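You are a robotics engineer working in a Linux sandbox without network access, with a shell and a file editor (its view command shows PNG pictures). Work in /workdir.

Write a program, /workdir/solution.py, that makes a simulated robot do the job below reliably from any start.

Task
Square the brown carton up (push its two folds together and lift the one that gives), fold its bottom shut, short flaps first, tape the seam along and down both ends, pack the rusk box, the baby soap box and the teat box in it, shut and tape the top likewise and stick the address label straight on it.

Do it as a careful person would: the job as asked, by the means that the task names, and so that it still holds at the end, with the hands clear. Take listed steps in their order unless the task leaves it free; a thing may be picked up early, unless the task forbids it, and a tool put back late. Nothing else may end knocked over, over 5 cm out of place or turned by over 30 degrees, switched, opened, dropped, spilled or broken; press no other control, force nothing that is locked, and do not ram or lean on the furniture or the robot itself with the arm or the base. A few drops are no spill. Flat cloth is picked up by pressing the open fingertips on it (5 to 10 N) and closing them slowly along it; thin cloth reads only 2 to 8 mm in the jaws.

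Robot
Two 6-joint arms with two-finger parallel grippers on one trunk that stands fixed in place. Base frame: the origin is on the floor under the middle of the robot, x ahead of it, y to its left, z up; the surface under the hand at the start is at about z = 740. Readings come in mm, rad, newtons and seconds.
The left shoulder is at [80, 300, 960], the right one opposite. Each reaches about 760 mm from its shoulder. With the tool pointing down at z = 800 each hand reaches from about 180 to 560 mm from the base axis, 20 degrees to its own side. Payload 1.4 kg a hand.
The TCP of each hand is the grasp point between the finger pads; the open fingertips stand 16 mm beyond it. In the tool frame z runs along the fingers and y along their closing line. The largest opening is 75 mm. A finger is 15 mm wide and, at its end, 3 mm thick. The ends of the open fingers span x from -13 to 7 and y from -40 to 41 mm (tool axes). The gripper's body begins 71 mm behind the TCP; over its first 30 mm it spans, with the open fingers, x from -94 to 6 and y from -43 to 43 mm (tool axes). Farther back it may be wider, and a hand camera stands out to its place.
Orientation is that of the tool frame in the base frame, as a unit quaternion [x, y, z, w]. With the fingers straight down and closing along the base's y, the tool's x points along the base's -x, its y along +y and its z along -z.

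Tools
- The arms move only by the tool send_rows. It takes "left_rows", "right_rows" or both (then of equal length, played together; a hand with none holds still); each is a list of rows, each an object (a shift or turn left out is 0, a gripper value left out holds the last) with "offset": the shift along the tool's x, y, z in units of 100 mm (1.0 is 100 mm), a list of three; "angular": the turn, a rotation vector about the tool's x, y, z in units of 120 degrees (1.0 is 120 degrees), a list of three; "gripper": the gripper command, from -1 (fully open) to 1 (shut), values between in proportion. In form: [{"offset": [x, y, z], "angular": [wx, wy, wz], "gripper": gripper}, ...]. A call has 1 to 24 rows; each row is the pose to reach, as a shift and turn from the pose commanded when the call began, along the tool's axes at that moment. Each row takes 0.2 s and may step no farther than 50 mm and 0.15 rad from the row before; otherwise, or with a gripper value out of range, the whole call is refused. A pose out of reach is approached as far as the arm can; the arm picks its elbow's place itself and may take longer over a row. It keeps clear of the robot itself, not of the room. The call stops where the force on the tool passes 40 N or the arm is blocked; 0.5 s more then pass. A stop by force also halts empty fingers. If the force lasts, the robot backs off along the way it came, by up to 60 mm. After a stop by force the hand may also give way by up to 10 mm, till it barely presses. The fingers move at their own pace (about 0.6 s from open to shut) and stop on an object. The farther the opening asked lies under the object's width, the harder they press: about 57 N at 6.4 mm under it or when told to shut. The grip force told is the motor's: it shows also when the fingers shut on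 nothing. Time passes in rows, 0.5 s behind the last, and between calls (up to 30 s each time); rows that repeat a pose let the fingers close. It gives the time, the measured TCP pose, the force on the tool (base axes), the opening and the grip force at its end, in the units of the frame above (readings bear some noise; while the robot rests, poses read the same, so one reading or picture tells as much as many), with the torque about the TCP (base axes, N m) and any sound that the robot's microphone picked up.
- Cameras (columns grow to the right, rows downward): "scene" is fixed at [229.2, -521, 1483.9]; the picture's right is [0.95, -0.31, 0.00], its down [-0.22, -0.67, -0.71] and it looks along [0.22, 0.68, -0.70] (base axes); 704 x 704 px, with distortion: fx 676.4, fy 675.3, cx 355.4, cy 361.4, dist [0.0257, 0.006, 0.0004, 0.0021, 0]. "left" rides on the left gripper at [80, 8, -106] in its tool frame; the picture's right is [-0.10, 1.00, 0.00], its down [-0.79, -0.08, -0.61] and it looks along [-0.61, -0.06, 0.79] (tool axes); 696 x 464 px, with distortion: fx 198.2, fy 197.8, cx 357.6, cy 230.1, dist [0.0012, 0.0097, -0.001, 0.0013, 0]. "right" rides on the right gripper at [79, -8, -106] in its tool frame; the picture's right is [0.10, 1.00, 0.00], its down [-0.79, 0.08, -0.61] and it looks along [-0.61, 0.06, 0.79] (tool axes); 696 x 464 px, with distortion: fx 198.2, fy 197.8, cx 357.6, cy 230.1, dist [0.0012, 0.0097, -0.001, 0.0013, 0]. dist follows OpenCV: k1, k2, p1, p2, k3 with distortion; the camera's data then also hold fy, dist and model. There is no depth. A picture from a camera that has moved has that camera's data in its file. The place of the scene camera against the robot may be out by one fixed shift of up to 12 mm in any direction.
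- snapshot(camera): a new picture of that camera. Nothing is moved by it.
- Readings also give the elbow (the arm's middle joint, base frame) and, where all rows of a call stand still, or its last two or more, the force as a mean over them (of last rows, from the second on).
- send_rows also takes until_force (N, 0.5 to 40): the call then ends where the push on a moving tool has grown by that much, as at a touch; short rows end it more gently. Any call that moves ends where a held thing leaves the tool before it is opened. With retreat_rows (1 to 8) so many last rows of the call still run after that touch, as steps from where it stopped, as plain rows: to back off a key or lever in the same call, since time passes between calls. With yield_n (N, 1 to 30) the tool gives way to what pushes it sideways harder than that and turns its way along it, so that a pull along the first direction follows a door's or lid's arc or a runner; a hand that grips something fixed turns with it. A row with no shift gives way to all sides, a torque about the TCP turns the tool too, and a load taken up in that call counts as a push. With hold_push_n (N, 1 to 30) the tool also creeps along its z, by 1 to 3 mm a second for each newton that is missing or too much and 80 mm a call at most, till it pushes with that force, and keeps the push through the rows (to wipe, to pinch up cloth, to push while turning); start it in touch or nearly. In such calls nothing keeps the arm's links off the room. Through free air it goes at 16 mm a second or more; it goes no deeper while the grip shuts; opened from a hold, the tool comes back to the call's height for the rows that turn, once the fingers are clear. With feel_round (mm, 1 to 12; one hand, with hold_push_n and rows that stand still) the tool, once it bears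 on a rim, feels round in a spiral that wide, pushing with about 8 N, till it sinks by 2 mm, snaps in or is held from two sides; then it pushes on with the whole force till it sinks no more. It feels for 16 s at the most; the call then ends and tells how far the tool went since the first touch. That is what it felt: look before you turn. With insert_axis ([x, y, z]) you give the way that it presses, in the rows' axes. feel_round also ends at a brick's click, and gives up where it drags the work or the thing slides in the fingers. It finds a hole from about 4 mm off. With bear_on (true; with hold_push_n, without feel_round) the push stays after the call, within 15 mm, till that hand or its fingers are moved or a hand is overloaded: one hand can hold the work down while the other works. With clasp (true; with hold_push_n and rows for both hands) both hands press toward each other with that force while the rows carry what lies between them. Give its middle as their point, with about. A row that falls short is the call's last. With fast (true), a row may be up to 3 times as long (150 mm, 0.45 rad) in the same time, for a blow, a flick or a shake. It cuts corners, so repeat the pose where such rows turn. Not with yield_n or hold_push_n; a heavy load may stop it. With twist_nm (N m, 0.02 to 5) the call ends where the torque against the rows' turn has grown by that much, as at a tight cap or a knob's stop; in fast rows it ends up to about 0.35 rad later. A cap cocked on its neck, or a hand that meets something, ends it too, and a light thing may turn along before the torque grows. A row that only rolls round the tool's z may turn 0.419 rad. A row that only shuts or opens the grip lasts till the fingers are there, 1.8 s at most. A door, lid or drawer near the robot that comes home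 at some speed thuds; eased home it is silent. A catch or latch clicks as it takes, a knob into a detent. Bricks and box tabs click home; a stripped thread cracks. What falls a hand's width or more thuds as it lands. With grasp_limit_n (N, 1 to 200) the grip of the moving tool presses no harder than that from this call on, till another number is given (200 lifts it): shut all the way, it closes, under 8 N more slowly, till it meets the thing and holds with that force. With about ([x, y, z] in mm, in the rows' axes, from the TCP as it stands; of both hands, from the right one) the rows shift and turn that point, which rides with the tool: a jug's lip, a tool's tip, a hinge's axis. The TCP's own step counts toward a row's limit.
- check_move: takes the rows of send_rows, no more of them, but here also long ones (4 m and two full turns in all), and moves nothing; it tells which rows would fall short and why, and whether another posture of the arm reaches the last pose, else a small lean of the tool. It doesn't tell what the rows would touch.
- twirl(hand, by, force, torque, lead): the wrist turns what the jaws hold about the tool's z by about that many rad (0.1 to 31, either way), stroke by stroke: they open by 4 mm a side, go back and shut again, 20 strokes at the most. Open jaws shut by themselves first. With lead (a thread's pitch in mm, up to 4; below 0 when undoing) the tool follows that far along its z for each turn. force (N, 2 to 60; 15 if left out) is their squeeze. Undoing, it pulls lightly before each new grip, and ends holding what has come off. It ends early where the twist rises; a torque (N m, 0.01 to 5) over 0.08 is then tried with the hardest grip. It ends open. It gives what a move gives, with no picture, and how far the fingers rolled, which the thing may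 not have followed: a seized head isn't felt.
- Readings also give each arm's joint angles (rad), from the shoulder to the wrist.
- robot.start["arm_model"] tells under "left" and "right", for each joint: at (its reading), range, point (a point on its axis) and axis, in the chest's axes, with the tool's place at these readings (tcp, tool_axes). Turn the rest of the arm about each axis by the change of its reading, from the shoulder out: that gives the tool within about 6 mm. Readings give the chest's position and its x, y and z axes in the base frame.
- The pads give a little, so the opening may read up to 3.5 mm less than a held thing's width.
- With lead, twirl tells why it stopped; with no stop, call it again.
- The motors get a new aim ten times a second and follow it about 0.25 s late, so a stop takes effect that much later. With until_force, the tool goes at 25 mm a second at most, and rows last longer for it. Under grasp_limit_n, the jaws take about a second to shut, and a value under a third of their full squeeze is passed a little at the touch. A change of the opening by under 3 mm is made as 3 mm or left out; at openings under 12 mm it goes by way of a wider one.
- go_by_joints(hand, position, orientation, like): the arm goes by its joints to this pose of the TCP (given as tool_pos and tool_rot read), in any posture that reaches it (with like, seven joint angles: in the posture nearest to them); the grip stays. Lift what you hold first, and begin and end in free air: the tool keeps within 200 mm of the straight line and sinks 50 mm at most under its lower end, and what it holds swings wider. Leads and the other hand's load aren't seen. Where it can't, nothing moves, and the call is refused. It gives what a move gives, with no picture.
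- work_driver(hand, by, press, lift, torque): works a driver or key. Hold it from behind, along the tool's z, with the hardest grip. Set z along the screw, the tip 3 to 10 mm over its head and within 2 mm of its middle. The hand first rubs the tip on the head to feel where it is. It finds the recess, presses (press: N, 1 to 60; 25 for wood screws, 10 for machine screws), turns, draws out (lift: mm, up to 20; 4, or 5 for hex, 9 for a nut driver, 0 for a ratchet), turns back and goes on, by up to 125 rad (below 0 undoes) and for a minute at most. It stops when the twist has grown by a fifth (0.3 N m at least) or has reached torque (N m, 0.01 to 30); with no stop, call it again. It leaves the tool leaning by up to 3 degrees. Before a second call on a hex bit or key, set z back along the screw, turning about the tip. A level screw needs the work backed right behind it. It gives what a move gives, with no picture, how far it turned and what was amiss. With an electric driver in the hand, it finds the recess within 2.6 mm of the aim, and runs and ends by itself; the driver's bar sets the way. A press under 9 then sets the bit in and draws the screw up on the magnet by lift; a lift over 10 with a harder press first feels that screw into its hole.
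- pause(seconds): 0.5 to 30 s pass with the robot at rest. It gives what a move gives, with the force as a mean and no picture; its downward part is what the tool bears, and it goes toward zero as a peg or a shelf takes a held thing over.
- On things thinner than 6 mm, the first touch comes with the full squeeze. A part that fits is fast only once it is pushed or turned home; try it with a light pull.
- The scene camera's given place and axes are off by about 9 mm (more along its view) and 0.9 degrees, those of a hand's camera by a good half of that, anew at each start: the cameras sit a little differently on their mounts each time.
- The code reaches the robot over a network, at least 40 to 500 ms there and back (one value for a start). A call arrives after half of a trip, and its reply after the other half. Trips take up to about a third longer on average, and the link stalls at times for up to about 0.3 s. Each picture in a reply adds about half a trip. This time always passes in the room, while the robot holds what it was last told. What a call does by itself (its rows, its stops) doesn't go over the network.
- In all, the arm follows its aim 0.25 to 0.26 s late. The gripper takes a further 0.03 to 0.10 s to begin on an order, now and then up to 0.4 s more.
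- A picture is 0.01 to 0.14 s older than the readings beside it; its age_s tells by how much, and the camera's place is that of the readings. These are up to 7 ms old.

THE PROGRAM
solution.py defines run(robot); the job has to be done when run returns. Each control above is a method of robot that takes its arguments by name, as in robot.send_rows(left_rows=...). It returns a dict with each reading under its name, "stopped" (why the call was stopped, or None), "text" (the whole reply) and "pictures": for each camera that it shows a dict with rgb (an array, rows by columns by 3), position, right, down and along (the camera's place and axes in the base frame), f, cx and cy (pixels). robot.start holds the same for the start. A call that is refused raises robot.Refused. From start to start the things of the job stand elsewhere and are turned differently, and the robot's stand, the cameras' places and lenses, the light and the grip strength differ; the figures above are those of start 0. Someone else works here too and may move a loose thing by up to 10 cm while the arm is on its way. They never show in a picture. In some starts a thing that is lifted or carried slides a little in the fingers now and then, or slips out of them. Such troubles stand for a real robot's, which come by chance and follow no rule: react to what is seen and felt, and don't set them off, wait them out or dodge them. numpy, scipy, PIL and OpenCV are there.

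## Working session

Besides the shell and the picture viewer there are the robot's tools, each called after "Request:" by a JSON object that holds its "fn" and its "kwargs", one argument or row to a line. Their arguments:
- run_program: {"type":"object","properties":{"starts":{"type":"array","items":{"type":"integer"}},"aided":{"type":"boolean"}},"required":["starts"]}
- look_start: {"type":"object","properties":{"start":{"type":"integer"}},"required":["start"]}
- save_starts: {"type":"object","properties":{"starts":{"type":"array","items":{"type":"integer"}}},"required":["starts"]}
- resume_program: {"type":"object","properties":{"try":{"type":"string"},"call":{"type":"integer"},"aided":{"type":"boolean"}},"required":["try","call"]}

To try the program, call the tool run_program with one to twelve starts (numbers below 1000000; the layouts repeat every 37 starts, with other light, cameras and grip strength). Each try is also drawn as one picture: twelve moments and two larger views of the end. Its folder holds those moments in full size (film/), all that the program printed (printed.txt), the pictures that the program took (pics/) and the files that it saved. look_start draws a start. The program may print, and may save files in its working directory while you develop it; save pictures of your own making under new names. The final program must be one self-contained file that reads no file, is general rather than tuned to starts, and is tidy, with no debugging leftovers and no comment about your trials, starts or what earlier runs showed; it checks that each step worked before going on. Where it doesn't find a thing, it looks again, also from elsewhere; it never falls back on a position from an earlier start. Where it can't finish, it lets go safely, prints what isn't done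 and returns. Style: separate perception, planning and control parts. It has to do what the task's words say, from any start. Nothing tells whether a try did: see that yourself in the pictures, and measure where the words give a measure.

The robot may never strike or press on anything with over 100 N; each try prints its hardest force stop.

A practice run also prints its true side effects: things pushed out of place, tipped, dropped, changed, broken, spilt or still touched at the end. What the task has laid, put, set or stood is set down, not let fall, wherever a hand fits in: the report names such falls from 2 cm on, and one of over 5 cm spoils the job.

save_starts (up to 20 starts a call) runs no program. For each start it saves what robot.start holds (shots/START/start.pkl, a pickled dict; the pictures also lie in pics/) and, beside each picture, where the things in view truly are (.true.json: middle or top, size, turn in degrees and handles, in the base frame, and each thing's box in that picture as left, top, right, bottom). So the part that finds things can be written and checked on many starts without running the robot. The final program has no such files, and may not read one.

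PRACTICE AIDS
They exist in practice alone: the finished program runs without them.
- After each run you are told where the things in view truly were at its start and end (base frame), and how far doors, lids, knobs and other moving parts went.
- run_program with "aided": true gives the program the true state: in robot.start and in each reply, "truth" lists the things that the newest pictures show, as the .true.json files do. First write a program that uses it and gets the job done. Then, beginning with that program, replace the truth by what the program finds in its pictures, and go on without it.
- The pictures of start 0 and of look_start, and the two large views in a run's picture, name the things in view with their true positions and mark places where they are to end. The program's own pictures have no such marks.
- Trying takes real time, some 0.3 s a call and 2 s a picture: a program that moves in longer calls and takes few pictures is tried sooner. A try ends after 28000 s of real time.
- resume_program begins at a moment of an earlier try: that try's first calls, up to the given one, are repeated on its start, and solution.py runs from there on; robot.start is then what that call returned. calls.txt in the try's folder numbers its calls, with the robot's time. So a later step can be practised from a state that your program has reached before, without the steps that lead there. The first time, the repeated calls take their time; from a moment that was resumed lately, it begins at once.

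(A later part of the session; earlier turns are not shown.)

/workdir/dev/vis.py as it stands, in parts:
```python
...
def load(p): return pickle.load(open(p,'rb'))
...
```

```bash
cd /workdir; cat dev/vis.py dev/last.sh dev/lab.py dev/dry2.py dev/dry.py dev/sub.py; ls runs | tail -5; ls runs/068_start6
```

```text
import numpy as np, cv2, pickle
from kin import *
def load(p): return pickle.load(open(p,'rb'))
def campose(p):
    R=np.column_stack([p['right'],p['down'],p['along']]);u,_,vt=np.linalg.svd(R);return pose(p['position'],u@vt)
def Kof(p): return np.array([[p['f'],0,p['cx']],[0,p.get('fy',p['f']),p['cy']],[0,0,1.]])
def project(p,P,C=None):
    C=campose(p) if C is None else C
    c=app(inv(C),P);z=np.maximum(c[...,2],1e-3);x=c[...,0]/z;y=c[...,1]/z;k1,k2,p1,p2,k3=p['dist'];r=x*x+y*y
    g=1+k1*r+k2*r*r+k3*r**3
    return np.stack([p['f']*(x*g+2*p1*x*y+p2*(r+2*x*x))+p['cx'],p['fy']*(y*g+p1*(r+2*y*y)+2*p2*x*y)+p['cy']],-1)
def rays(p,uv,C=None):
    C=campose(p) if C is None else C
    n=cv2.undistortPointsIter(np.asarray(uv,float).reshape(-1,1,2),Kof(p),np.array(p['dist']),None,None,(3,50,1e-9)).reshape(-1,2)
    d=np.c_[n,np.ones(len(n))]@C[:3,:3].T;return d/np.linalg.norm(d,axis=1)[:,None]
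def onplane(p,uv,z,C=None):
    C=campose(p) if C is None else C
    d=rays(p,uv,C);return C[:3,3]+d*((z-C[2,3])/d[:,2])[:,None]
def ortho(p,T,xr,yr,res=0.5,C=None,grid=None):
    xs=np.arange(xr[0],xr[1],res);ys=np.arange(yr[1],yr[0],-res);gx,gy=np.meshgrid(xs,ys)
    uv=project(p,app(T,np.stack([gx,gy,0*gx],-1)),C).astype(np.float32)
    im=cv2.remap(p['rgb'],uv[...,0],uv[...,1],cv2.INTER_CUBIC)
    if grid:
        for x in np.arange(np.ceil(xr[0]/grid)*grid,xr[1],grid):
            u=int((x-xr[0])/res);cv2.putText(im,f'{x:.0f}',(u+2,12),0,0.4,(255,255,0))
            for y in np.arange(np.ceil(yr[0]/grid)*grid,yr[1],grid):
                v=int((yr[1]-y)/res);cv2.drawMarker(im,(u,v),(0,255,0),0,5);cv2.putText(im,f'{y:.0f}',(2,v-2),0,0.4,(255,255,0))
    return im
def save(name,im): cv2.imwrite(name,np.ascontiguousarray(im[:,:,::-1]))
#!/bin/bash
rm -f /workdir/m.png; d=$(ls -d /workdir/runs/*/ | sort -V | tail -1); cd $d; echo $d; cat log.txt; cat printed.txt | tail -8
if [ $# -gt 0 ]; then set -- $(eval echo "$@"); python3 /workdir/dev/mont.py "$@"; fi
tail -1 calls.txt | cut -c1-40
from lib import *
exec(open('/workdir/dev/harness.py').read().split('def things6')[1].split('def run')[0].join(['def things6','']))
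def scene(on,spot=None,psi=None,**flaps):
    class J: pass
    C=carton_pose(spot or WORK_SPOT,psi or WORK_HEADING,on);j=J();j.room=room=Room();things6(j);room.carton=Carton(C,on)
    room.carton.flaps.update({k.replace('_',' '):v for k,v in flaps.items()});return C,room
def qd(h,T): return np.degrees(joints(h,T)).round().astype(int).tolist()
PARK=pose((380,-430,920),down(0))
"""dry run of solution.py with ideal kinematics; prints warnings (-v: whole log)"""
import sys,os,pickle,runpy,json,re,time; sys.path.insert(0,'/workdir/dev')
from dry import *
m=re.search(r"^[^#\n]*begin\(robot, *'(\w+_start(\d+))', *(\d+)",open('/workdir/trial.py').read(),re.M)
start=int(m.group(2)) if m else int(os.environ.get('S',6))
os.makedirs('/tmp/dry',exist_ok=True);os.chdir('/tmp/dry');f=Fake(start=start%37)
if m: f.t=float([l.split()[1] for l in open(f'/workdir/runs/{m.group(1)}/calls.txt') if l.split()[0]==m.group(3)][0]);f.start=f.reply()
t0=time.time();runpy.run_path('/workdir/solution.py')['run'](f)
seen={}
for l in open('log.txt'):
    if l.startswith('  !'):
        _,where,m,w=l.split(None,3);d=seen.setdefault(where,{'m':9});d['m']=min(d['m'],float(m[1:]))
        for k,v in eval(w).items():
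            if '-a' in sys.argv or not re.search('short|long|carton|gun|table',k): d[k]=min(d.get(k,99),v)
    elif '-v' in sys.argv or not l.startswith('['): print(l.rstrip())
for k,d in seen.items():
    if len(d)>1 or d['m']<.08: print('!',k,d)
print('dry t',round(f.t),'cpu',round(time.time()-t0,1))
"""dry run: kinematics only. usage: dry.py [run call]"""
import sys,os,pickle,runpy,copy; sys.path.insert(0,'/workdir/dev')
import numpy as np
from kin import *
class Refused(Exception): pass
class Fake:
    Refused=Refused
    def __init__(s,run=None,call=None,start=6):
        s.base=pickle.load(open(f'/workdir/shots/{start}/start.pkl','rb'));s.t=0.0
        s.T={h:pose(s.base[h+'_tool_pos'],Rot.from_quat(s.base[h+'_tool_rot']).as_matrix()) for h in SIDE};s.W={h:75. for h in SIDE}
        import json
        s.truth=json.load(open(f'/workdir/shots/{start}/pics/000_scene.true.json'))['things']+[{'name': 'blue tape gun', 'centre': [414.0, -451.0, 769.0], 'size': [307.0, 125.0, 58.0], 'yaw': -6.0, 'tilt': 0, 'foot_top_z': [740.0, 798.0], 'handles': [[319.0, -458.0, 769.0]]}]
        if run:
            s.t=float([l.split()[1] for l in open(f'/workdir/runs/{run}/calls.txt') if l.split()[0]==str(call)][0])
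            for e in pickle.load(open(f'/workdir/runs/{run}/cmds.pkl','rb')):
                if e[0]<=s.t+.05: s.T={h:T.copy() for h,T in e[1].items()}
        s.start=s.reply();s.low=9
    def reply(s):
        r=dict(s.base,t=s.t,stopped=None,truth=s.truth,text='')
        for h in SIDE:
            r[h+'_tool_pos']=s.T[h][:3,3].tolist();r[h+'_tool_rot']=Rot.from_matrix(s.T[h][:3,:3]).as_quat().tolist();r[h+'_joint angles']=np.insert(ik(h,s.T[h])[0],2,0).tolist();r[h+'_width']=s.W[h]
        return r
    def send_rows(s,left_rows=None,right_rows=None,**k):
        for h,rows in (('left',left_rows),('right',right_rows)):
            if rows:
                T0=s.T[h]
                for r in rows:
                    s.T[h]=T0@pose(np.array(r.get('offset',[0,0,0]))*100,Rot.from_rotvec(np.array(r.get('angular',[0,0,0]))*np.radians(120)).as_matrix())
                    s.low=min(s.low,margin(h,s.T[h])[0])
                    if 'gripper' in r: s.W[h]=(1-r['gripper'])*37.5
        s.t+=0.2*len(left_rows or right_rows)+.8;return s.reply()
    def go_by_joints(s,hand,position,orientation,**k):
        s.T[hand]=pose(position,Rot.from_quat(orientation).as_matrix());s.t+=3;return s.reply()
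    def pause(s,seconds): s.t+=seconds;return s.reply()
    def snapshot(s,camera): s.t+=.4;return s.reply()
if __name__=='__main__':
    os.makedirs('/tmp/dry',exist_ok=True);os.chdir('/tmp/dry');P=print
    import builtins,traceback
    f=Fake(*sys.argv[1:3])
    try: runpy.run_path('/workdir/solution.py')['run'](f);P('dry ok t',round(f.t),'lowest margin',round(f.low,3))
    except Exception: builtins.print=P;P(''.join([l for l in traceback.format_exc().splitlines(True) if 'solution.py' in l or 'Error' in l]))
import re
def sub(f,a,b):
    f=path(f)
    s=open(f).read();assert a in s,a;open(f,'w').write(s.replace(a,b))
def redef(f,name,text):
    """replace a def (top level or method) by text"""
    f=path(f)
    s=open(f).read();m=re.search(r'^( *)def '+name+r'\(.*?(?=^\1(?:def |class |[A-Z#@])|^\S|\Z)',s,re.S|re.M) if False else None
    L=s.split('\n');i=next(k for k,l in enumerate(L) if re.match(r' *def '+name+r'\(',l));ind=len(L[i])-len(L[i].lstrip())
    j=next((k for k in range(i+1,len(L)) if L[k].strip() and len(L[k])-len(L[k].lstrip())<=ind),len(L))
    while not L[j-1].strip(): j-=1
    open(f,'w').write('\n'.join(L[:i]+text.strip('\n').split('\n')+L[j:]))
def add(f,text):
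    f=path(f);s=open(f).read().rstrip('\n');open(f,'w').write(s+'\n'+text.rstrip('\n')+'\n')
def path(f):
    import glob
    return f if '/' in f else glob.glob('/workdir/src/'+f[0]+'_*.py')[0]
064_start6
065_start6
066_start6
067_start6
068_start6
baby.pkl
baby.png
calls.txt
film
film.png
log.txt
packed.pkl
packed.png
pics
printed.txt
rusk.pkl
rusk.png
slid.pkl
slid.png
solution.py
st
state_263.pkl
teat.pkl
teat.png
who.txt
```

View /workdir/start0/pics/000_scene.png

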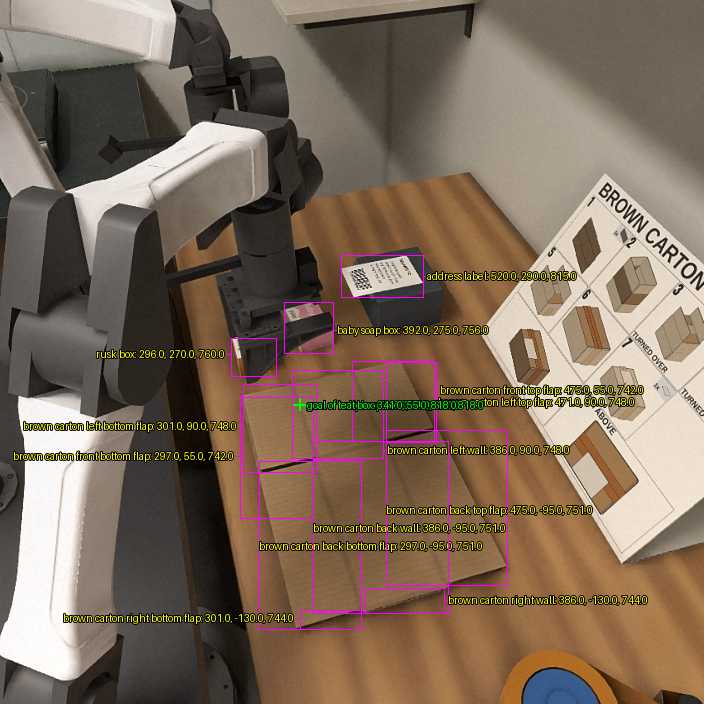

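```bash
cd /workdir; for r in 011 012 013; do echo "--- $r"; cat runs/${r}_start6/solution.py; cat runs/${r}_start6/log.txt 2>/dev/null | cut -c1-220 | head -40; done
```

```text
--- 011
import sys; sys.path.insert(0,'/workdir/dev')
from bot import *
def run(robot):
    logto();b=Bot(robot)
    RL=rot(X,-20)@down(0)
    x=365;yl=65;yr=-305
    b.track({'left':tip((x,yl+10,830),RL),'right':tip((x,yr-15,830),down(0))},grip={'left':0,'right':0})
    b.go('left',tip((x,yl+8,760),RL));b.go('left',tip((x,yl+8,741),RL),step=5);b.go('left',tip((x,yl+1,741),RL),step=5)
    for tilt,z,k in ((30,749,.35),(30,751,.35),(30,747,.35),(0,745,0.05),(-12,745,-0.1)):
        RR=rot(X,tilt)@down(0)
        dy=b.truth['brown carton']['centre'][1]+45
        b.go('right',tip((x,yr+dy-15,775),RR));b.go('right',tip((x,yr+dy-12,z-1),RR),step=8);b.snap('right')
        brief(b,f'--- {tilt} {z}')
        for d in (0,12,24,40):
            b.track({'right':tip((x,yr+dy+d,z+k*d),RR),'left':tip((x,yl+1-d/3,741+d/20),RL)},step=4);brief(b,d)
            if d==12:b.snap('right',f'c{tilt}_{z}')
        b.go('right',tip((x,yr+dy+40,z+k*d+12),RR),step=4);brief(b,'lift')
        if b.truth['right wall']['now']>3: break
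        b.go('right',tip((x,yr+dy+40,z+k*d),RR),step=4)
        b.track({'right':tip((x,yr+dy-12,z),RR),'left':tip((x,yl+1,741),RL)},step=8)
    b.snap('left','l')
[11] --- 30 749 | L tip[364.7  73.  742.4] e[-0.3  7.   1.4] F[-1.3  8.3 10.9] | R tip[ 364.3 -319.5  750.1] e[-0.7 -2.5  2.1] F[-1.6 -0.9  2.9] | bw=178.0 lw=2.0 rw=2.0 [386.0, -45.0, 742.0] y-90.0 t0
[14] 0 | L tip[364.7  73.  742.4] e[-0.3  7.   1.4] F[-0.9  8.4 12.8] | R tip[ 363.6 -306.9  748.8] e[-1.4 -1.9 -0.2] F[ 0.1 -1.5 -0.4] | bw=178.0 lw=2.0 rw=2.0 [386.0, -44.0, 742.0] y-90.0 t0
[15] 12 | L tip[364.9  72.7 742.7] e[-0.1 10.7  1.1] F[-2.1  8.2  8.9] | R tip[ 364.8 -295.8  752.2] e[-0.2 -2.8 -1. ] F[ 5.3 -3.3 -3.6] | bw=178.0 lw=2.0 rw=2.0 [388.0, -34.0, 742.0] y-91.0 t0
[18] 24 | L tip[364.5  71.9 742. ] e[-0.5 13.9 -0.2] F[-0.2  9.8 11.7] | R tip[ 363.9 -282.4  757. ] e[-1.1 -1.4 -0.4] F[ 4.2 -2.6 -3.6] | bw=178.0 lw=2.0 rw=2.0 [388.0, -34.0, 742.0] y-91.0 t0
[20] 40 | L tip[364.3  70.6 742.5] e[-0.7 17.9 -0.5] F[-1.4 10.4 10.9] | R tip[ 363.7 -267.1  762. ] e[-1.3 -2.1 -1. ] F[ 3.7 -1.8 -3.5] | bw=178.0 lw=2.0 rw=2.0 [388.0, -35.0, 742.0] y-91.0 t0
[21] lift | L tip[364.3  70.5 742.4] e[-0.7 17.8 -0.6] F[-1.6 10.8 12.3] | R tip[ 364.9 -266.3  773.5] e[-0.1 -1.3 -1.5] F[ 1.5 -0.9 -2.6] | bw=178.0 lw=2.0 rw=2.0 [388.0, -35.0, 742.0] y-91.0 t0
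[28] --- 30 751 | L tip[364.8  71.9 742.3] e[-0.2  5.9  1.3] F[ 4.   3.4 10.8] | R tip[ 364.1 -307.3  752.1] e[-0.9 -0.3  2.1] F[-0.3 -1.   2.1] | bw=178.0 lw=2.0 rw=2.0 [388.0, -35.0, 742.0] y-91.0 t0
[30] 0 | L tip[364.8  71.9 742.3] e[-0.2  5.9  1.3] F[ 4.1  2.7 10.5] | R tip[ 364.6 -297.2  750.7] e[-0.4 -2.2 -0.3] F[ 2.6 -3.4 -2.4] | bw=178.0 lw=2.0 rw=2.0 [388.0, -35.0, 742.0] y-91.0 t0
[32] 12 | L tip[364.7  71.6 742.6] e[-0.3  9.6  1. ] F[-2.   8.1  8.2] | R tip[ 366.2 -295.3  750. ] e[  1.2 -12.3  -5.2] F[ 2.6 -8.5 -2. ] | bw=178.0 lw=2.0 rw=2.0 [388.0, -35.0, 742.0] y-90.0 t0
[34] 24 | L tip[364.6  71.3 742.6] e[-0.4 13.3  0.4] F[-2.2  9.5  8.4] | R tip[ 366.6 -293.8  750.5] e[  1.6 -22.8  -8.9] F[  4.4 -13.7  -0.2] | bw=178.0 lw=2.0 rw=2.0 [388.0, -35.0, 742.0] y-90.0 t0
[36] 40 | L tip[364.5  70.5 742.3] e[-0.5 17.8 -0.7] F[-1.3 12.4 12. ] | R tip[ 369.  -291.9  750.9] e[  4.  -36.9 -14.1] F[  4.2 -16.5  -1.9] | bw=178.0 lw=2.0 rw=2.0 [389.0, -35.0, 742.0] y-90.0 t0
[37] lift | L tip[364.5  70.5 742.3] e[-0.5 17.8 -0.7] F[-2.2 10.9 11.3] | R tip[ 370.9 -291.2  761.8] e[  5.9 -36.2 -15.2] F[  3.9 -15.3  -3.7] | bw=173.7 lw=6.3 rw=6.3 [390.0, -35.0, 742.0] y-90.0 t0
--- 012
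import sys; sys.path.insert(0,'/workdir/dev')
from bot import *
def run(robot):
    logto();b=Bot(robot)
    L=pickle.load(open('/workdir/runs/011_start6/data.pkl','rb'))
    for e in L:
        for h in e: b.cmd[h]=e[h][0]
    RR=rot(X,30)@down(0);x=368;yh=-145
    b.snap('left')
    for a,r in ((16,115),(22,125),(30,132),(40,135),(50,135),(60,135),(70,135),(80,135),(90,135)):
        A=np.radians(a)
        b.go('right',tip((x,yh-r*np.cos(A),743+r*np.sin(A)),RR),step=4);brief(b,a)
        if a in (30,60,90): b.snap('right',f'r{a}');b.snap('left',f'l{a}')
    b.go('right',tip((x,yh-30,743+135),RR),step=4);brief(b,'back')
    b.go('right',tip((x,yh-60,743+125),RR),step=4);brief(b,'back')
    b.go('right',tip((x,yh-100,743+125),RR),step=4);brief(b,'back')
    b.pause(5);brief(b,'wait');b.snap('scene','s')
[39] 16 | L tip[364.3  70.6 742.2] e[-0.7 17.9 -0.8] F[-1.7 12.5 10.6] | R tip[ 373.7 -291.5  761. ] e[  5.7 -36.  -13.7] F[ -1.  -12.2   2.4] | bw=173.7 lw=6.3 rw=6.3 [390.0, -34.0, 742.0] y-89.0 t0
[41] 22 | L tip[364.3  70.6 742.2] e[-0.7 17.9 -0.8] F[-2.2 11.9 10.8] | R tip[ 370.7 -291.6  775.5] e[  2.7 -30.7 -14.4] F[  0.6 -10.   -1.6] | bw=173.3 lw=6.7 rw=6.7 [390.0, -35.0, 746.0] y-90.0 t2
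[43] 30 | L tip[364.3  70.6 742.2] e[-0.7 17.9 -0.8] F[-1.4 11.3 10.9] | R tip[ 369.8 -289.1  795.7] e[  1.8 -29.8 -13.3] F[  1.2 -10.6  -2.1] | bw=173.3 lw=6.7 rw=6.7 [389.0, -34.0, 752.0] y-90.0 t5
[46] 40 | L tip[364.3  70.6 742.2] e[-0.7 17.9 -0.8] F[-1.3 11.1 11.1] | R tip[ 370.  -274.6  818.7] e[  2.  -26.2 -11. ] F[  0.1 -11.3   0.5] | bw=150.6 lw=29.4 rw=29.4 [389.0, -36.0, 742.0] y-90.0 t0
[48] 50 | L tip[364.4  70.6 742.2] e[-0.6 18.  -0.8] F[-1.5 11.1 11.3] | R tip[ 370.  -259.2  837.7] e[  2.  -27.5  -8.7] F[  1.6 -15.7   6.3] | bw=140.7 lw=39.3 rw=39.3 [389.0, -36.0, 742.0] y-90.0 t0
[50] 60 | L tip[364.3  70.7 742.1] e[-0.7 18.  -0.9] F[-1.3 12.2 10.9] | R tip[ 370.5 -242.   853.9] e[  2.5 -29.5  -6. ] F[  1.9 -18.5  15. ] | bw=131.6 lw=48.5 rw=48.4 [389.0, -36.0, 742.0] y-90.0 t0
[54] 70 | L tip[364.3  71.  742.1] e[-0.7 18.3 -0.9] F[-0.5 11.7 10.7] | R tip[ 368.3 -221.2  867.6] e[  0.3 -30.   -2.3] F[  2.  -18.9  23.8] | bw=121.8 lw=58.2 rw=58.2 [389.0, -36.0, 742.0] y-90.0 t0
[56] 80 | L tip[364.3  71.1 742.1] e[-0.7 18.5 -0.9] F[-0.3 13.6 10.7] | R tip[ 366.8 -174.3  886.5] e[-1.2 -5.8 10.5] F[  0.4 -16.4  26.5] | bw=101.2 lw=78.8 rw=78.8 [389.0, -37.0, 743.0] y-90.0 t0
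STOP stopped in row 6 (right hand): the force on the tool passed its limit at 44 N (the readings are from after the stop); the commanded pose is now the measured one
[58] 90 | L tip[365.2  74.1 743. ] e[ 0.2 21.4 -0. ] F[2.  3.1 3.9] | R tip[ 366.3 -173.8  889.4] e[0. 0. 0.] F[ 0.4 -6.6 14.4] | bw=101.0 lw=79.0 rw=79.0 [388.0, -37.0, 742.0] y-91.0 t0
[61] back | L tip[364.3  78.7 742.5] e[-0.7 26.1 -0.5] F[2.9 9.3 4.9] | R tip[ 363.7 -167.2  888.8] e[-4.3  7.8 10.8] F[  3.2 -12.   26.2] | bw=98.3 lw=81.7 rw=81.7 [388.0, -36.0, 742.0] y-91.0 t0
[64] back | L tip[364.4  78.9 742.4] e[-0.6 26.2 -0.6] F[2.8 6.  6.8] | R tip[ 364.5 -184.2  885.7] e[-3.5 20.8 17.7] F[ 1.2 -6.  23.3] | bw=104.2 lw=75.8 rw=75.8 [388.0, -36.0, 742.0] y-91.0 t0
[67] back | L tip[364.3  79.1 742.5] e[-0.7 26.5 -0.5] F[2.1 4.9 5.7] | R tip[ 367.8 -241.4  863. ] e[-0.2  3.6 -5. ] F[-4.   1.3 -0.6] | bw=132.8 lw=47.2 rw=47.2 [391.0, -30.0, 745.0] y-91.0 t2
[72] wait | L tip[364.3  79.1 742.5] e[-0.7 26.5 -0.5] F[2.4 5.  5.8] | R tip[ 367.8 -241.5  863. ] e[-0.2  3.5 -5. ] F[-4.1  1.6 -0.5] | bw=132.8 lw=47.2 rw=47.2 [391.0, -30.0, 745.0] y-91.0 t2
--- 013
import sys; sys.path.insert(0,'/workdir/dev')
from bot import *
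def run(robot):
    logto();b=Bot(robot)
    RR=rot(X,30)@down(0);x=368;yh=-146
    b.cmd['right']=tip((x,yh-135*np.cos(np.radians(80)),743+135*np.sin(np.radians(80))),RR)
    b.cmd['left']=tip((365,66-40/3,743),rot(X,-20)@down(0))
    b.snap('left');b.snap('right')
    b.go('left',[tip((365,76,750),rot(X,-20)@down(0)),tip((365,90,800),rot(X,-20)@down(0)),tip((300,200,900),down(0))],step=10);brief(b,'left away')
    for a in (90,100,110,120,130):
        A=np.radians(a);r=141
        b.go('right',tip((x,yh+8-r*np.cos(A),743+r*np.sin(A)),RR),step=4);brief(b,a,['right'])
    b.snap('right','r0')
    for a,r in ((115,146),(100,150),(90,160),(80,180)):
        A=np.radians(a)
        b.go('right',tip((x,yh-r*np.cos(A),743+r*np.sin(A)),RR),step=4);brief(b,a,['right'])
    b.shift('right',[0,-40,30]);b.snap('right','r1')
    for i in range(3): b.pause(10);brief(b,'wait',['right'])
[64] left away | L tip[299.9 198.5 899.7] e[-0.1 -1.5 -0.3] F[ 3.2 -2.1 -0.2] | R tip[ 368.6 -155.5  892.3] e[ 0.6 14.  16.4] F[ 0.3 -3.5 17.6] | bw=93.3 lw=86.7 rw=86.7 [389.0, -37.0, 742.0] y-90.0 t0
[66] 90 | R tip[ 368.8 -127.6  893.6] e[ 0.8 10.4  9.6] F[-1.9 -1.5  7.2] | bw=83.0 lw=97.0 rw=97.0 [389.0, -37.0, 742.0] y-90.0 t0
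[69] 100 | R tip[ 367.1 -106.   890.5] e[-0.9  7.5  8.7] F[-1.3 -1.5  5.7] | bw=75.0 lw=105.0 rw=105.0 [389.0, -37.0, 742.0] y-90.0 t0
[71] 110 | R tip[366.4 -83.3 883.4] e[-1.6  6.5  7.9] F[-4.2 -1.4  3.1] | bw=65.7 lw=114.3 rw=114.3 [389.0, -37.0, 742.0] y-90.0 t0
[73] 120 | R tip[365.8 -60.4 872.2] e[-2.2  7.1  7.1] F[-3.8 -0.7  4.1] | bw=56.0 lw=124.0 rw=124.0 [389.0, -37.0, 742.0] y-90.0 t0
[76] 130 | R tip[363.8 -44.  856.4] e[-4.2  3.4  5.4] F[-0.8 -1.   4.6] | bw=45.0 lw=135.0 rw=135.0 [389.0, -43.0, 744.0] y-91.0 t1
[80] 115 | R tip[368.6 -78.1 878.1] e[0.6 6.2 2.8] F[-0.3  1.8  0. ] | bw=59.7 lw=120.3 rw=120.3 [390.0, -45.0, 742.0] y-92.0 t0
[82] 100 | R tip[ 367.6 -115.9  892.4] e[-0.4  4.1  1.6] F[ 3.7  1.5 -1.1] | bw=75.2 lw=104.8 rw=104.8 [390.0, -45.0, 742.0] y-92.0 t0
[85] 90 | R tip[ 368.1 -143.8  903.4] e[0.1 2.2 0.4] F[ 2.7  1.3 -1.4] | bw=93.7 lw=86.3 rw=86.3 [390.0, -45.0, 742.0] y-92.0 t0
[88] 80 | R tip[ 368.  -174.7  918.8] e[ 0.   2.5 -1.4] F[ 4.3  0.7 -0.9] | bw=94.3 lw=85.7 rw=85.7 [390.0, -45.0, 742.0] y-92.0 t0
[100] wait | R tip[ 368.4 -216.6  949.8] e[ 0.4  0.6 -0.5] F[-0.2  0.2 -2.3] | bw=94.3 lw=85.7 rw=85.7 [390.0, -45.0, 742.0] y-92.0 t0
[111] wait | R tip[ 368.4 -216.6  949.8] e[ 0.4  0.6 -0.5] F[-0.1  0.3 -2.2] | bw=94.3 lw=85.7 rw=85.7 [390.0, -45.0, 742.0] y-92.0 t0
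[122] wait | R tip[ 368.4 -216.6  949.8] e[ 0.4  0.6 -0.5] F[-0.1  0.2 -2.2] | bw=94.3 lw=85.7 rw=85.7 [390.0, -45.0, 742.0] y-92.0 t0
```

```bash
cd /workdir; cat runs/028_start6/solution.py; cut -c1-200 runs/028_start6/log.txt | head -40; python3 - <<'E'
import json
for t in json.load(open('/workdir/shots/6/pics/000_scene.true.json'))['things']: print({k:v for k,v in t.items() if k!='box'})
E
```

```text
import sys; sys.path.insert(0,'/workdir/dev')
from bot import *
def pinch(hinge,tilt,a=40,off=25,d=50,side=0):
    f=rot(Y,-tilt)@(-Z);n=Y
    z=np.cos(np.radians(a))*f+np.sin(np.radians(a))*n
    return tip(np.array(hinge)-d*f-off*n+side*np.cross(f,n),frame(z,-n))
def run(robot):
    logto();b=Bot(robot);restore(b,'013_start6')
    y=-56;H=np.array([339,y,895.])
    P=pinch(H,55)
    swing(b,{'right':[pose([-40,0,70])@P]},grip={'right':44})
    b.go('right',[pose([-60,0,0])@P,pose([-45,0,-30])@P]);b.snap('right','a0');clog(b,'before')
    b.go('right',[pose([-8,0,-28])@P,P],step=8);b.snap('right','a1');clog(b,'in')
    b.grip('right',0);clog(b,'grip','s0');print(b.W)
    for i,(hx,hz,t) in enumerate(((339,920,40),(339,945,25),(345,975,10),(365,978,-8),(400,965,-10),(430,945,-10),(450,925,-5),(450,918,0))):
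        b.go('right',pinch((hx,y,hz),t),step=6,turn=.06);clog(b,f'{hx} {hz} {t}',f's{i+1}')
    b.grip('right',44);b.shift('right',[0,-40,40]);clog(b,'off','s9')
    b.pause(3);clog(b,'wait')
[97] before Le[ 0 -2  0] Re[ 0  1 -1] bb=0 bt=-0 fb=1 ft=0 lb=0 lt=1 lw=86 rb=-0 rt=-0 [390, -45, 742] y-92 t0
[100] in Le[ 0 -2  0] Re[ 0  0 -2] bb=-0 bt=-0 fb=1 ft=0 lb=0 lt=1 lw=86 rb=-0 rt=-0 [390, -45, 749] y-92 t3
[102] grip Le[ 0 -1  0] Re[ 7  4 13] bb=-29 bt=-0 fb=1 lb=0 lt=1 lw=86 rb=-0 rt=-0 [398, -42, 744] y-91 t3
{'left': 0.0, 'right': 2.9}
[105] 339 920 40 Le[ 0 -1  0] Re[11  3 12] bb=-34 bt=-0 fb=1 lb=0 lt=1 lw=82 rb=-0 rt=-0 [374, -34, 764] y-93 t13
[108] 339 945 25 Le[ 0 -2  0] Re[13  5 11] bb=-36 bt=-0 fb=1 lb=0 lt=1 lw=80 rb=-0 rt=-0 [342, -25, 788] y-92 t25
[110] 345 975 10 Le[ 0 -1  0] Re[4 4 2] bb=-17 bt=-0 fb=1 lb=0 lt=1 lw=75 rb=-0 rt=-0 [240, -12, 854] y-91 t63
[113] 365 978 -8 Le[ 0 -1  0] Re[ 1 -1  0] bb=-18 bt=-0 fb=1 lb=0 lt=1 lw=75 rb=-0 rt=-0 [226, -19, 893] y-91 t80
[116] 400 965 -10 Le[ 0 -1  0] Re[ 1  0 -1] bb=-18 bt=-0 fb=1 lb=0 lt=1 lw=75 rb=-0 rt=-0 [259, -16, 885] y-91 t83
[119] 430 945 -10 Le[ 0 -1  0] Re[1 0 0] bb=-17 bt=-0 fb=1 lb=0 lt=1 lw=76 rb=-0 rt=-0 [285, -17, 871] y-91 t84
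[122] 450 925 -5 Le[ 0 -1  0] Re[-2  4  2] bb=-8 bt=-0 fb=1 lb=0 lt=1 lw=79 rb=-0 rt=-0 [294, -20, 869] y-91 t90
[124] 450 918 0 Le[ 0 -1  0] Re[-1  5  5] bb=-3 bt=-0 fb=1 lb=0 lt=1 lw=81 rb=-0 rt=-0 [294, -23, 866] y-91 t90
[127] off Le[ 0 -2  0] Re[-1  0 -2] bb=-15 bt=-1 fb=1 lb=0 lt=1 lw=81 rb=-0 rt=-0 [292, -22, 866] y-91 t90
[132] wait Le[ 0 -2  0] Re[-1  0 -2] bb=-15 bt=-1 fb=1 lb=0 lt=1 lw=81 rb=-0 rt=-0 [292, -22, 866] y-91 t90
{'name': 'brown carton', 'centre': [386.0, -45.0, 742.0], 'size': [220.0, 101.0, 4.0], 'yaw': -90.0, 'tilt': 0, 'foot_top_z': [740.0, 743.0]}
{'name': 'rusk box', 'centre': [286.0, 178.0, 760.0], 'size': [125.0, 55.0, 40.0], 'yaw': -86.0, 'tilt': 0, 'foot_top_z': [740.0, 780.0]}
{'name': 'brown carton inside', 'top': [341.0, -45.0, 818.0], 'size': [208.0, 138.0], 'yaw': -90.0}
{'name': 'baby soap box', 'centre': [391.0, 177.0, 756.0], 'size': [85.0, 55.0, 32.0], 'yaw': -88.0, 'tilt': 0, 'foot_top_z': [740.0, 772.0]}
{'name': 'teat box', 'centre': [388.0, 361.0, 760.0], 'size': [90.0, 48.0, 40.0], 'yaw': -171.0, 'tilt': 0, 'foot_top_z': [740.0, 780.0]}
{'name': 'address label', 'centre': [520.0, 190.0, 815.0], 'size': [76.0, 114.0, 0.0], 'yaw': -90.0, 'tilt': 0, 'foot_top_z': [814.0, 816.0]}
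{'name': 'brown carton left bottom flap', 'centre': [301.0, -10.0, 748.0], 'handles': [[271.0, -34.0, 749.0]], 'moves': 'turns', 'axis': [0.0, -1.0, 0.03], 'pivot': [339.0, -10.0, 748.0], 'now': 0.0, 'shut_open': [90.0, 0.0]}
{'name': 'brown carton front bottom flap', 'centre': [297.0, -45.0, 742.0], 'handles': [[267.0, -9.0, 742.0]], 'moves': 'turns', 'axis': [0.0, 1.0, 0.0], 'pivot': [335.0, -45.0, 742.0], 'now': 0.0, 'shut_open': [90.0, 0.0]}
{'name': 'brown carton left wall', 'centre': [386.0, -10.0, 748.0], 'moves': 'turns', 'axis': [-1.0, 0.0, 0.0], 'pivot': [386.0, -85.0, 749.0], 'now': 2.0, 'shut_open': [90.0, 0.0]}
{'name': 'brown carton back bottom flap', 'centre': [297.0, -195.0, 751.0], 'handles': [[267.0, -230.0, 751.0]], 'moves': 'turns', 'axis': [0.0, -1.0, 0.0], 'pivot': [335.0, -195.0, 751.0], 'now': 0.0, 'shut_open': [90.0, 0.0]}
{'name': 'brown carton back wall', 'centre': [386.0, -195.0, 751.0], 'moves': 'turns', 'axis': [-1.0, 0.0, 0.0], 'pivot': [386.0, -305.0, 749.0], 'now': 178.0, 'shut_open': [90.0, 0.0]}
{'name': 'brown carton left top flap', 'centre': [471.0, -10.0, 748.0], 'handles': [[501.0, -10.0, 748.0]], 'moves': 'turns', 'axis': [0.0, 1.0, -0.03], 'pivot': [433.0, -10.0, 748.0], 'now': 0.0, 'shut_open': [90.0, 0.0]}
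{'name': 'brown carton right bottom flap', 'centre': [301.0, -230.0, 744.0], 'handles': [[271.0, -206.0, 744.0]], 'moves': 'turns', 'axis': [0.0, 1.0, -0.03], 'pivot': [339.0, -230.0, 744.0], 'now': -0.0, 'shut_open': [90.0, 0.0]}
{'name': 'brown carton front top flap', 'centre': [475.0, -45.0, 742.0], 'handles': [[505.0, -45.0, 742.0]], 'moves': 'turns', 'axis': [0.0, -1.0, 0.0], 'pivot': [437.0, -45.0, 742.0], 'now': 0.0, 'shut_open': [90.0, 0.0]}
{'name': 'brown carton right wall', 'centre': [386.0, -230.0, 744.0], 'moves': 'turns', 'axis': [-1.0, 0.0, 0.0], 'pivot': [386.0, -155.0, 743.0], 'now': 2.0, 'shut_open': [90.0, 0.0]}
{'name': 'label feeder', 'centre': [546.0, 190.0, 777.0], 'size': [120.0, 118.0, 75.0], 'yaw': -90.0, 'tilt': 0, 'foot_top_z': [740.0, 815.0]}
```

```bash
cd /workdir; ls runs/*/*.pkl | grep -v state_ | grep -v cmds | grep -v data | wc -l; cat dev/mont.py dev/lib.py; python3 - <<'E'
import json,numpy as np
for s in range(37):
    T={t['name']:t for c in ('scene','left','right') for t in json.load(open(f'/workdir/shots/{s}/pics/000_{c}.true.json'))['things']}
    c=T.get('brown carton'); 
    f=lambda k:(T[k]['centre'][:2],T[k].get('yaw')) if k in T else None
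    print(s,f('brown carton'),'rw',f('brown carton right wall'),'rusk',f('rusk box'),'soap',f('baby soap box'),'teat',f('teat box'),'lab',f('address label'),'gun',f('blue tape gun'))
E
```

```text
250
import sys
from PIL import Image
def mont(paths,out='/workdir/m.png',cols=2,scale=1.0,crop=None):
    ims=[Image.open(p).convert('RGB') for p in paths if __import__("os").path.exists(p)]
    if crop: ims=[im.crop(crop) for im in ims]
    ims=[im.resize((int(im.width*scale),int(im.height*scale)),Image.LANCZOS) for im in ims]
    if not ims: return
    w=max(i.width for i in ims);h=max(i.height for i in ims)
    rows=(len(ims)+cols-1)//cols
    W=Image.new('RGB',(w*cols,h*rows))
    for i,im in enumerate(ims): W.paste(im,((i%cols)*w,(i//cols)*h))
    W.save(out)
if __name__=='__main__':
    import argparse
    a=argparse.ArgumentParser();a.add_argument('p',nargs='+');a.add_argument('-c',type=int,default=2);a.add_argument('-s',type=float,default=1);a.add_argument('-o',default='/workdir/m.png');a.add_argument('-k',default=None)
    a=a.parse_args();mont(a.p,a.o,a.c,a.s,tuple(map(int,a.k.split(','))) if a.k else None)
import glob
for _f in sorted(glob.glob('/workdir/src/[a-h]_*.py')): exec(compile(open(_f).read(),_f,'exec'))
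np.set_printoptions(precision=1,suppress=True,linewidth=200)
def clear(hand,T,blocks,other=None,opening=0,oo=0,load=None,ignore=()):
    o=OTHER[hand];To=other if other is not None else pose((250,420*SIDE[o],1000),down(0))
    b=hand_balls(opening);b=b if load is None else np.vstack([b,load])
    c=Clearance(hand,b,{k:v for k,v in blocks.items() if k not in ignore},arm_balls(o,joints(o,To),hand_balls(oo)))
    d=c(joints(hand,T))[0];i=d.argmin();return round(float(d[i])),c.names[i]
0 ([386.0, 55.0], -90.0) rw ([386.0, -130.0], None) rusk ([296.0, 270.0], -90.0) soap ([392.0, 275.0], -84.0) teat ([370.0, 444.0], -2.0) lab ([520.0, 290.0], -90.0) gun None
1 ([312.0, -163.0], -135.0) rw None rusk ([385.0, 76.0], -127.0) soap ([467.0, -15.0], -135.0) teat ([554.0, 120.0], -138.0) lab ([573.0, -92.0], -135.0) gun None
2 ([386.0, 5.0], -90.0) rw ([386.0, -180.0], None) rusk ([288.0, 222.0], -92.0) soap ([392.0, 223.0], -88.0) teat ([366.0, 400.0], 41.0) lab ([520.0, 240.0], -90.0) gun None
3 ([430.0, -79.0], -91.0) rw ([427.0, -264.0], None) rusk ([347.0, 172.0], -90.0) soap ([446.0, 173.0], -89.0) teat ([410.0, 361.0], 100.0) lab ([570.0, 190.0], -90.0) gun None
4 ([486.0, -45.0], -90.0) rw ([486.0, -230.0], None) rusk ([373.0, 177.0], -80.0) soap ([491.0, 170.0], -90.0) teat ([460.0, 292.0], -79.0) lab ([620.0, 190.0], -90.0) gun None
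5 None rw ([486.0, -180.0], None) rusk ([393.0, 224.0], -94.0) soap ([494.0, 225.0], -89.0) teat ([442.0, 340.0], -170.0) lab ([620.0, 240.0], -90.0) gun None
6 ([386.0, -45.0], -90.0) rw ([386.0, -230.0], None) rusk ([286.0, 178.0], -86.0) soap ([391.0, 177.0], -88.0) teat ([388.0, 361.0], -171.0) lab ([520.0, 190.0], -90.0) gun None
7 ([486.0, 5.0], -90.0) rw ([486.0, -180.0], None) rusk ([385.0, 225.0], -92.0) soap ([491.0, 220.0], -90.0) teat ([460.0, 378.0], 172.0) lab ([620.0, 240.0], -90.0) gun None
8 None rw ([486.0, -180.0], None) rusk ([376.0, 222.0], -92.0) soap ([491.0, 220.0], -90.0) teat ([463.0, 399.0], -86.0) lab ([620.0, 240.0], -90.0) gun None
9 ([483.0, -65.0], -89.0) rw None rusk ([389.0, 172.0], -94.0) soap ([491.0, 170.0], -90.0) teat ([481.0, 345.0], 137.0) lab ([620.0, 190.0], -90.0) gun None
10 ([481.0, -77.0], -88.0) rw ([488.0, -262.0], None) rusk ([391.0, 176.0], -92.0) soap ([491.0, 170.0], -90.0) teat ([443.0, 323.0], 154.0) lab ([620.0, 190.0], -90.0) gun None
11 ([486.0, -45.0], -90.0) rw ([486.0, -230.0], None) rusk ([396.0, 170.0], -90.0) soap ([491.0, 170.0], -90.0) teat ([442.0, 297.0], -95.0) lab ([620.0, 190.0], -90.0) gun None
12 ([486.0, -45.0], -90.0) rw ([486.0, -230.0], None) rusk ([385.0, 177.0], -87.0) soap ([491.0, 170.0], -90.0) teat ([448.0, 355.0], -18.0) lab ([620.0, 190.0], -90.0) gun None
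13 ([486.0, -45.0], -90.0) rw ([486.0, -230.0], None) rusk ([385.0, 176.0], -86.0) soap ([487.0, 170.0], -90.0) teat ([455.0, 320.0], -109.0) lab ([620.0, 190.0], -90.0) gun None
14 ([386.0, -45.0], -90.0) rw ([386.0, -230.0], None) rusk ([296.0, 170.0], -90.0) soap ([391.0, 170.0], -90.0) teat ([365.0, 344.0], -52.0) lab ([520.0, 190.0], -90.0) gun None
15 ([312.0, -163.0], -135.0) rw None rusk ([395.0, 68.0], -137.0) soap ([467.0, -15.0], -135.0) teat ([565.0, 126.0], 120.0) lab ([573.0, -92.0], -135.0) gun None
16 ([436.0, 5.0], -90.0) rw ([436.0, -180.0], None) rusk ([318.0, 225.0], -104.0) soap ([441.0, 220.0], -90.0) teat ([392.0, 394.0], -53.0) lab ([570.0, 240.0], -90.0) gun None
17 ([434.0, -53.0], -90.0) rw ([433.0, -238.0], None) rusk ([329.0, 179.0], -83.0) soap ([441.0, 170.0], -90.0) teat ([441.0, 357.0], -100.0) lab ([570.0, 190.0], -90.0) gun None
18 ([312.0, -163.0], -135.0) rw None rusk ([396.0, 64.0], -121.0) soap ([467.0, -15.0], -135.0) teat ([553.0, 100.0], 162.0) lab ([573.0, -92.0], -135.0) gun None
19 ([478.0, -12.0], -89.0) rw ([480.0, -197.0], None) rusk ([396.0, 220.0], -90.0) soap ([491.0, 220.0], -90.0) teat ([463.0, 378.0], -105.0) lab ([620.0, 240.0], -90.0) gun None
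20 ([486.0, -45.0], -90.0) rw ([486.0, -230.0], None) rusk ([396.0, 170.0], -90.0) soap ([491.0, 170.0], -90.0) teat ([499.0, 350.0], 35.0) lab ([620.0, 190.0], -90.0) gun None
21 None rw ([486.0, -230.0], None) rusk ([374.0, 173.0], -95.0) soap ([491.0, 170.0], -90.0) teat ([464.0, 339.0], -71.0) lab ([620.0, 190.0], -90.0) gun None
22 ([486.0, -45.0], -90.0) rw ([486.0, -230.0], None) rusk ([387.0, 178.0], -95.0) soap ([491.0, 170.0], -90.0) teat ([495.0, 357.0], -76.0) lab ([620.0, 190.0], -90.0) gun None
23 ([486.0, -45.0], -90.0) rw ([486.0, -230.0], None) rusk ([382.0, 170.0], -89.0) soap ([492.0, 173.0], -91.0) teat ([471.0, 360.0], -108.0) lab ([620.0, 190.0], -90.0) gun None
24 ([436.0, -45.0], -90.0) rw ([436.0, -230.0], None) rusk ([346.0, 174.0], -87.0) soap ([441.0, 170.0], -90.0) teat ([403.0, 348.0], -85.0) lab ([570.0, 190.0], -90.0) gun None
25 ([386.0, 5.0], -90.0) rw ([386.0, -180.0], None) rusk ([269.0, 226.0], -96.0) soap ([391.0, 220.0], -90.0) teat ([370.0, 405.0], -102.0) lab ([520.0, 240.0], -90.0) gun None
26 ([486.0, -45.0], -90.0) rw ([486.0, -230.0], None) rusk ([391.0, 170.0], -90.0) soap ([491.0, 170.0], -90.0) teat ([449.0, 298.0], -108.0) lab ([620.0, 190.0], -90.0) gun None
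27 ([486.0, -45.0], -90.0) rw ([486.0, -230.0], None) rusk ([382.0, 170.0], -90.0) soap ([491.0, 179.0], -90.0) teat ([446.0, 339.0], -96.0) lab ([620.0, 190.0], -90.0) gun None
28 ([436.0, -45.0], -90.0) rw ([436.0, -230.0], None) rusk ([321.0, 170.0], -88.0) soap ([444.0, 179.0], -94.0) teat ([416.0, 344.0], 62.0) lab ([570.0, 190.0], -90.0) gun None
29 ([436.0, -45.0], -90.0) rw ([436.0, -230.0], None) rusk ([338.0, 173.0], -96.0) soap ([441.0, 170.0], -90.0) teat ([430.0, 308.0], -126.0) lab ([570.0, 190.0], -90.0) gun None
30 ([384.0, -52.0], -89.0) rw None rusk ([262.0, 172.0], -82.0) soap ([391.0, 170.0], -90.0) teat ([399.0, 297.0], 49.0) lab ([520.0, 190.0], -90.0) gun None
31 ([486.0, -45.0], -90.0) rw None rusk ([380.0, 176.0], -93.0) soap ([495.0, 173.0], -86.0) teat ([456.0, 312.0], 61.0) lab ([620.0, 190.0], -90.0) gun None
32 ([486.0, -45.0], -90.0) rw ([486.0, -230.0], None) rusk ([396.0, 170.0], -90.0) soap ([497.0, 170.0], -88.0) teat ([448.0, 301.0], -85.0) lab ([620.0, 190.0], -90.0) gun None
33 ([382.0, -234.0], -135.0) rw None rusk ([457.0, -5.0], -136.0) soap ([542.0, -82.0], -143.0) teat ([628.0, 58.0], -152.0) lab ([643.0, -163.0], -135.0) gun None
34 ([486.0, 5.0], -90.0) rw ([486.0, -180.0], None) rusk ([376.0, 226.0], -96.0) soap ([491.0, 220.0], -90.0) teat ([441.0, 380.0], -68.0) lab ([620.0, 240.0], -90.0) gun None
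35 ([386.0, 5.0], -90.0) rw ([386.0, -180.0], None) rusk ([287.0, 225.0], -79.0) soap ([391.0, 220.0], -90.0) teat ([354.0, 395.0], 25.0) lab ([520.0, 240.0], -90.0) gun None
36 ([436.0, -45.0], -90.0) rw ([436.0, -230.0], None) rusk ([336.0, 177.0], -81.0) soap ([437.0, 176.0], -89.0) teat ([393.0, 327.0], 46.0) lab ([570.0, 190.0], -90.0) gun None
```

```bash
cd /workdir; python3 - <<'E'
import cv2,numpy as np
ims=[cv2.resize(cv2.imread(f'shots/{s}/pics/000_scene.png'),(235,235),interpolation=cv2.INTER_AREA) for s in range(37)]
for s,i in enumerate(ims): cv2.putText(i,str(s),(3,16),0,.6,(0,255,255),2)
ims+= [0*ims[0]]*3
cv2.imwrite('m.png',np.vstack([np.hstack(ims[i:i+8]) for i in range(0,40,8)]))
E
```

```text
(no output)
```

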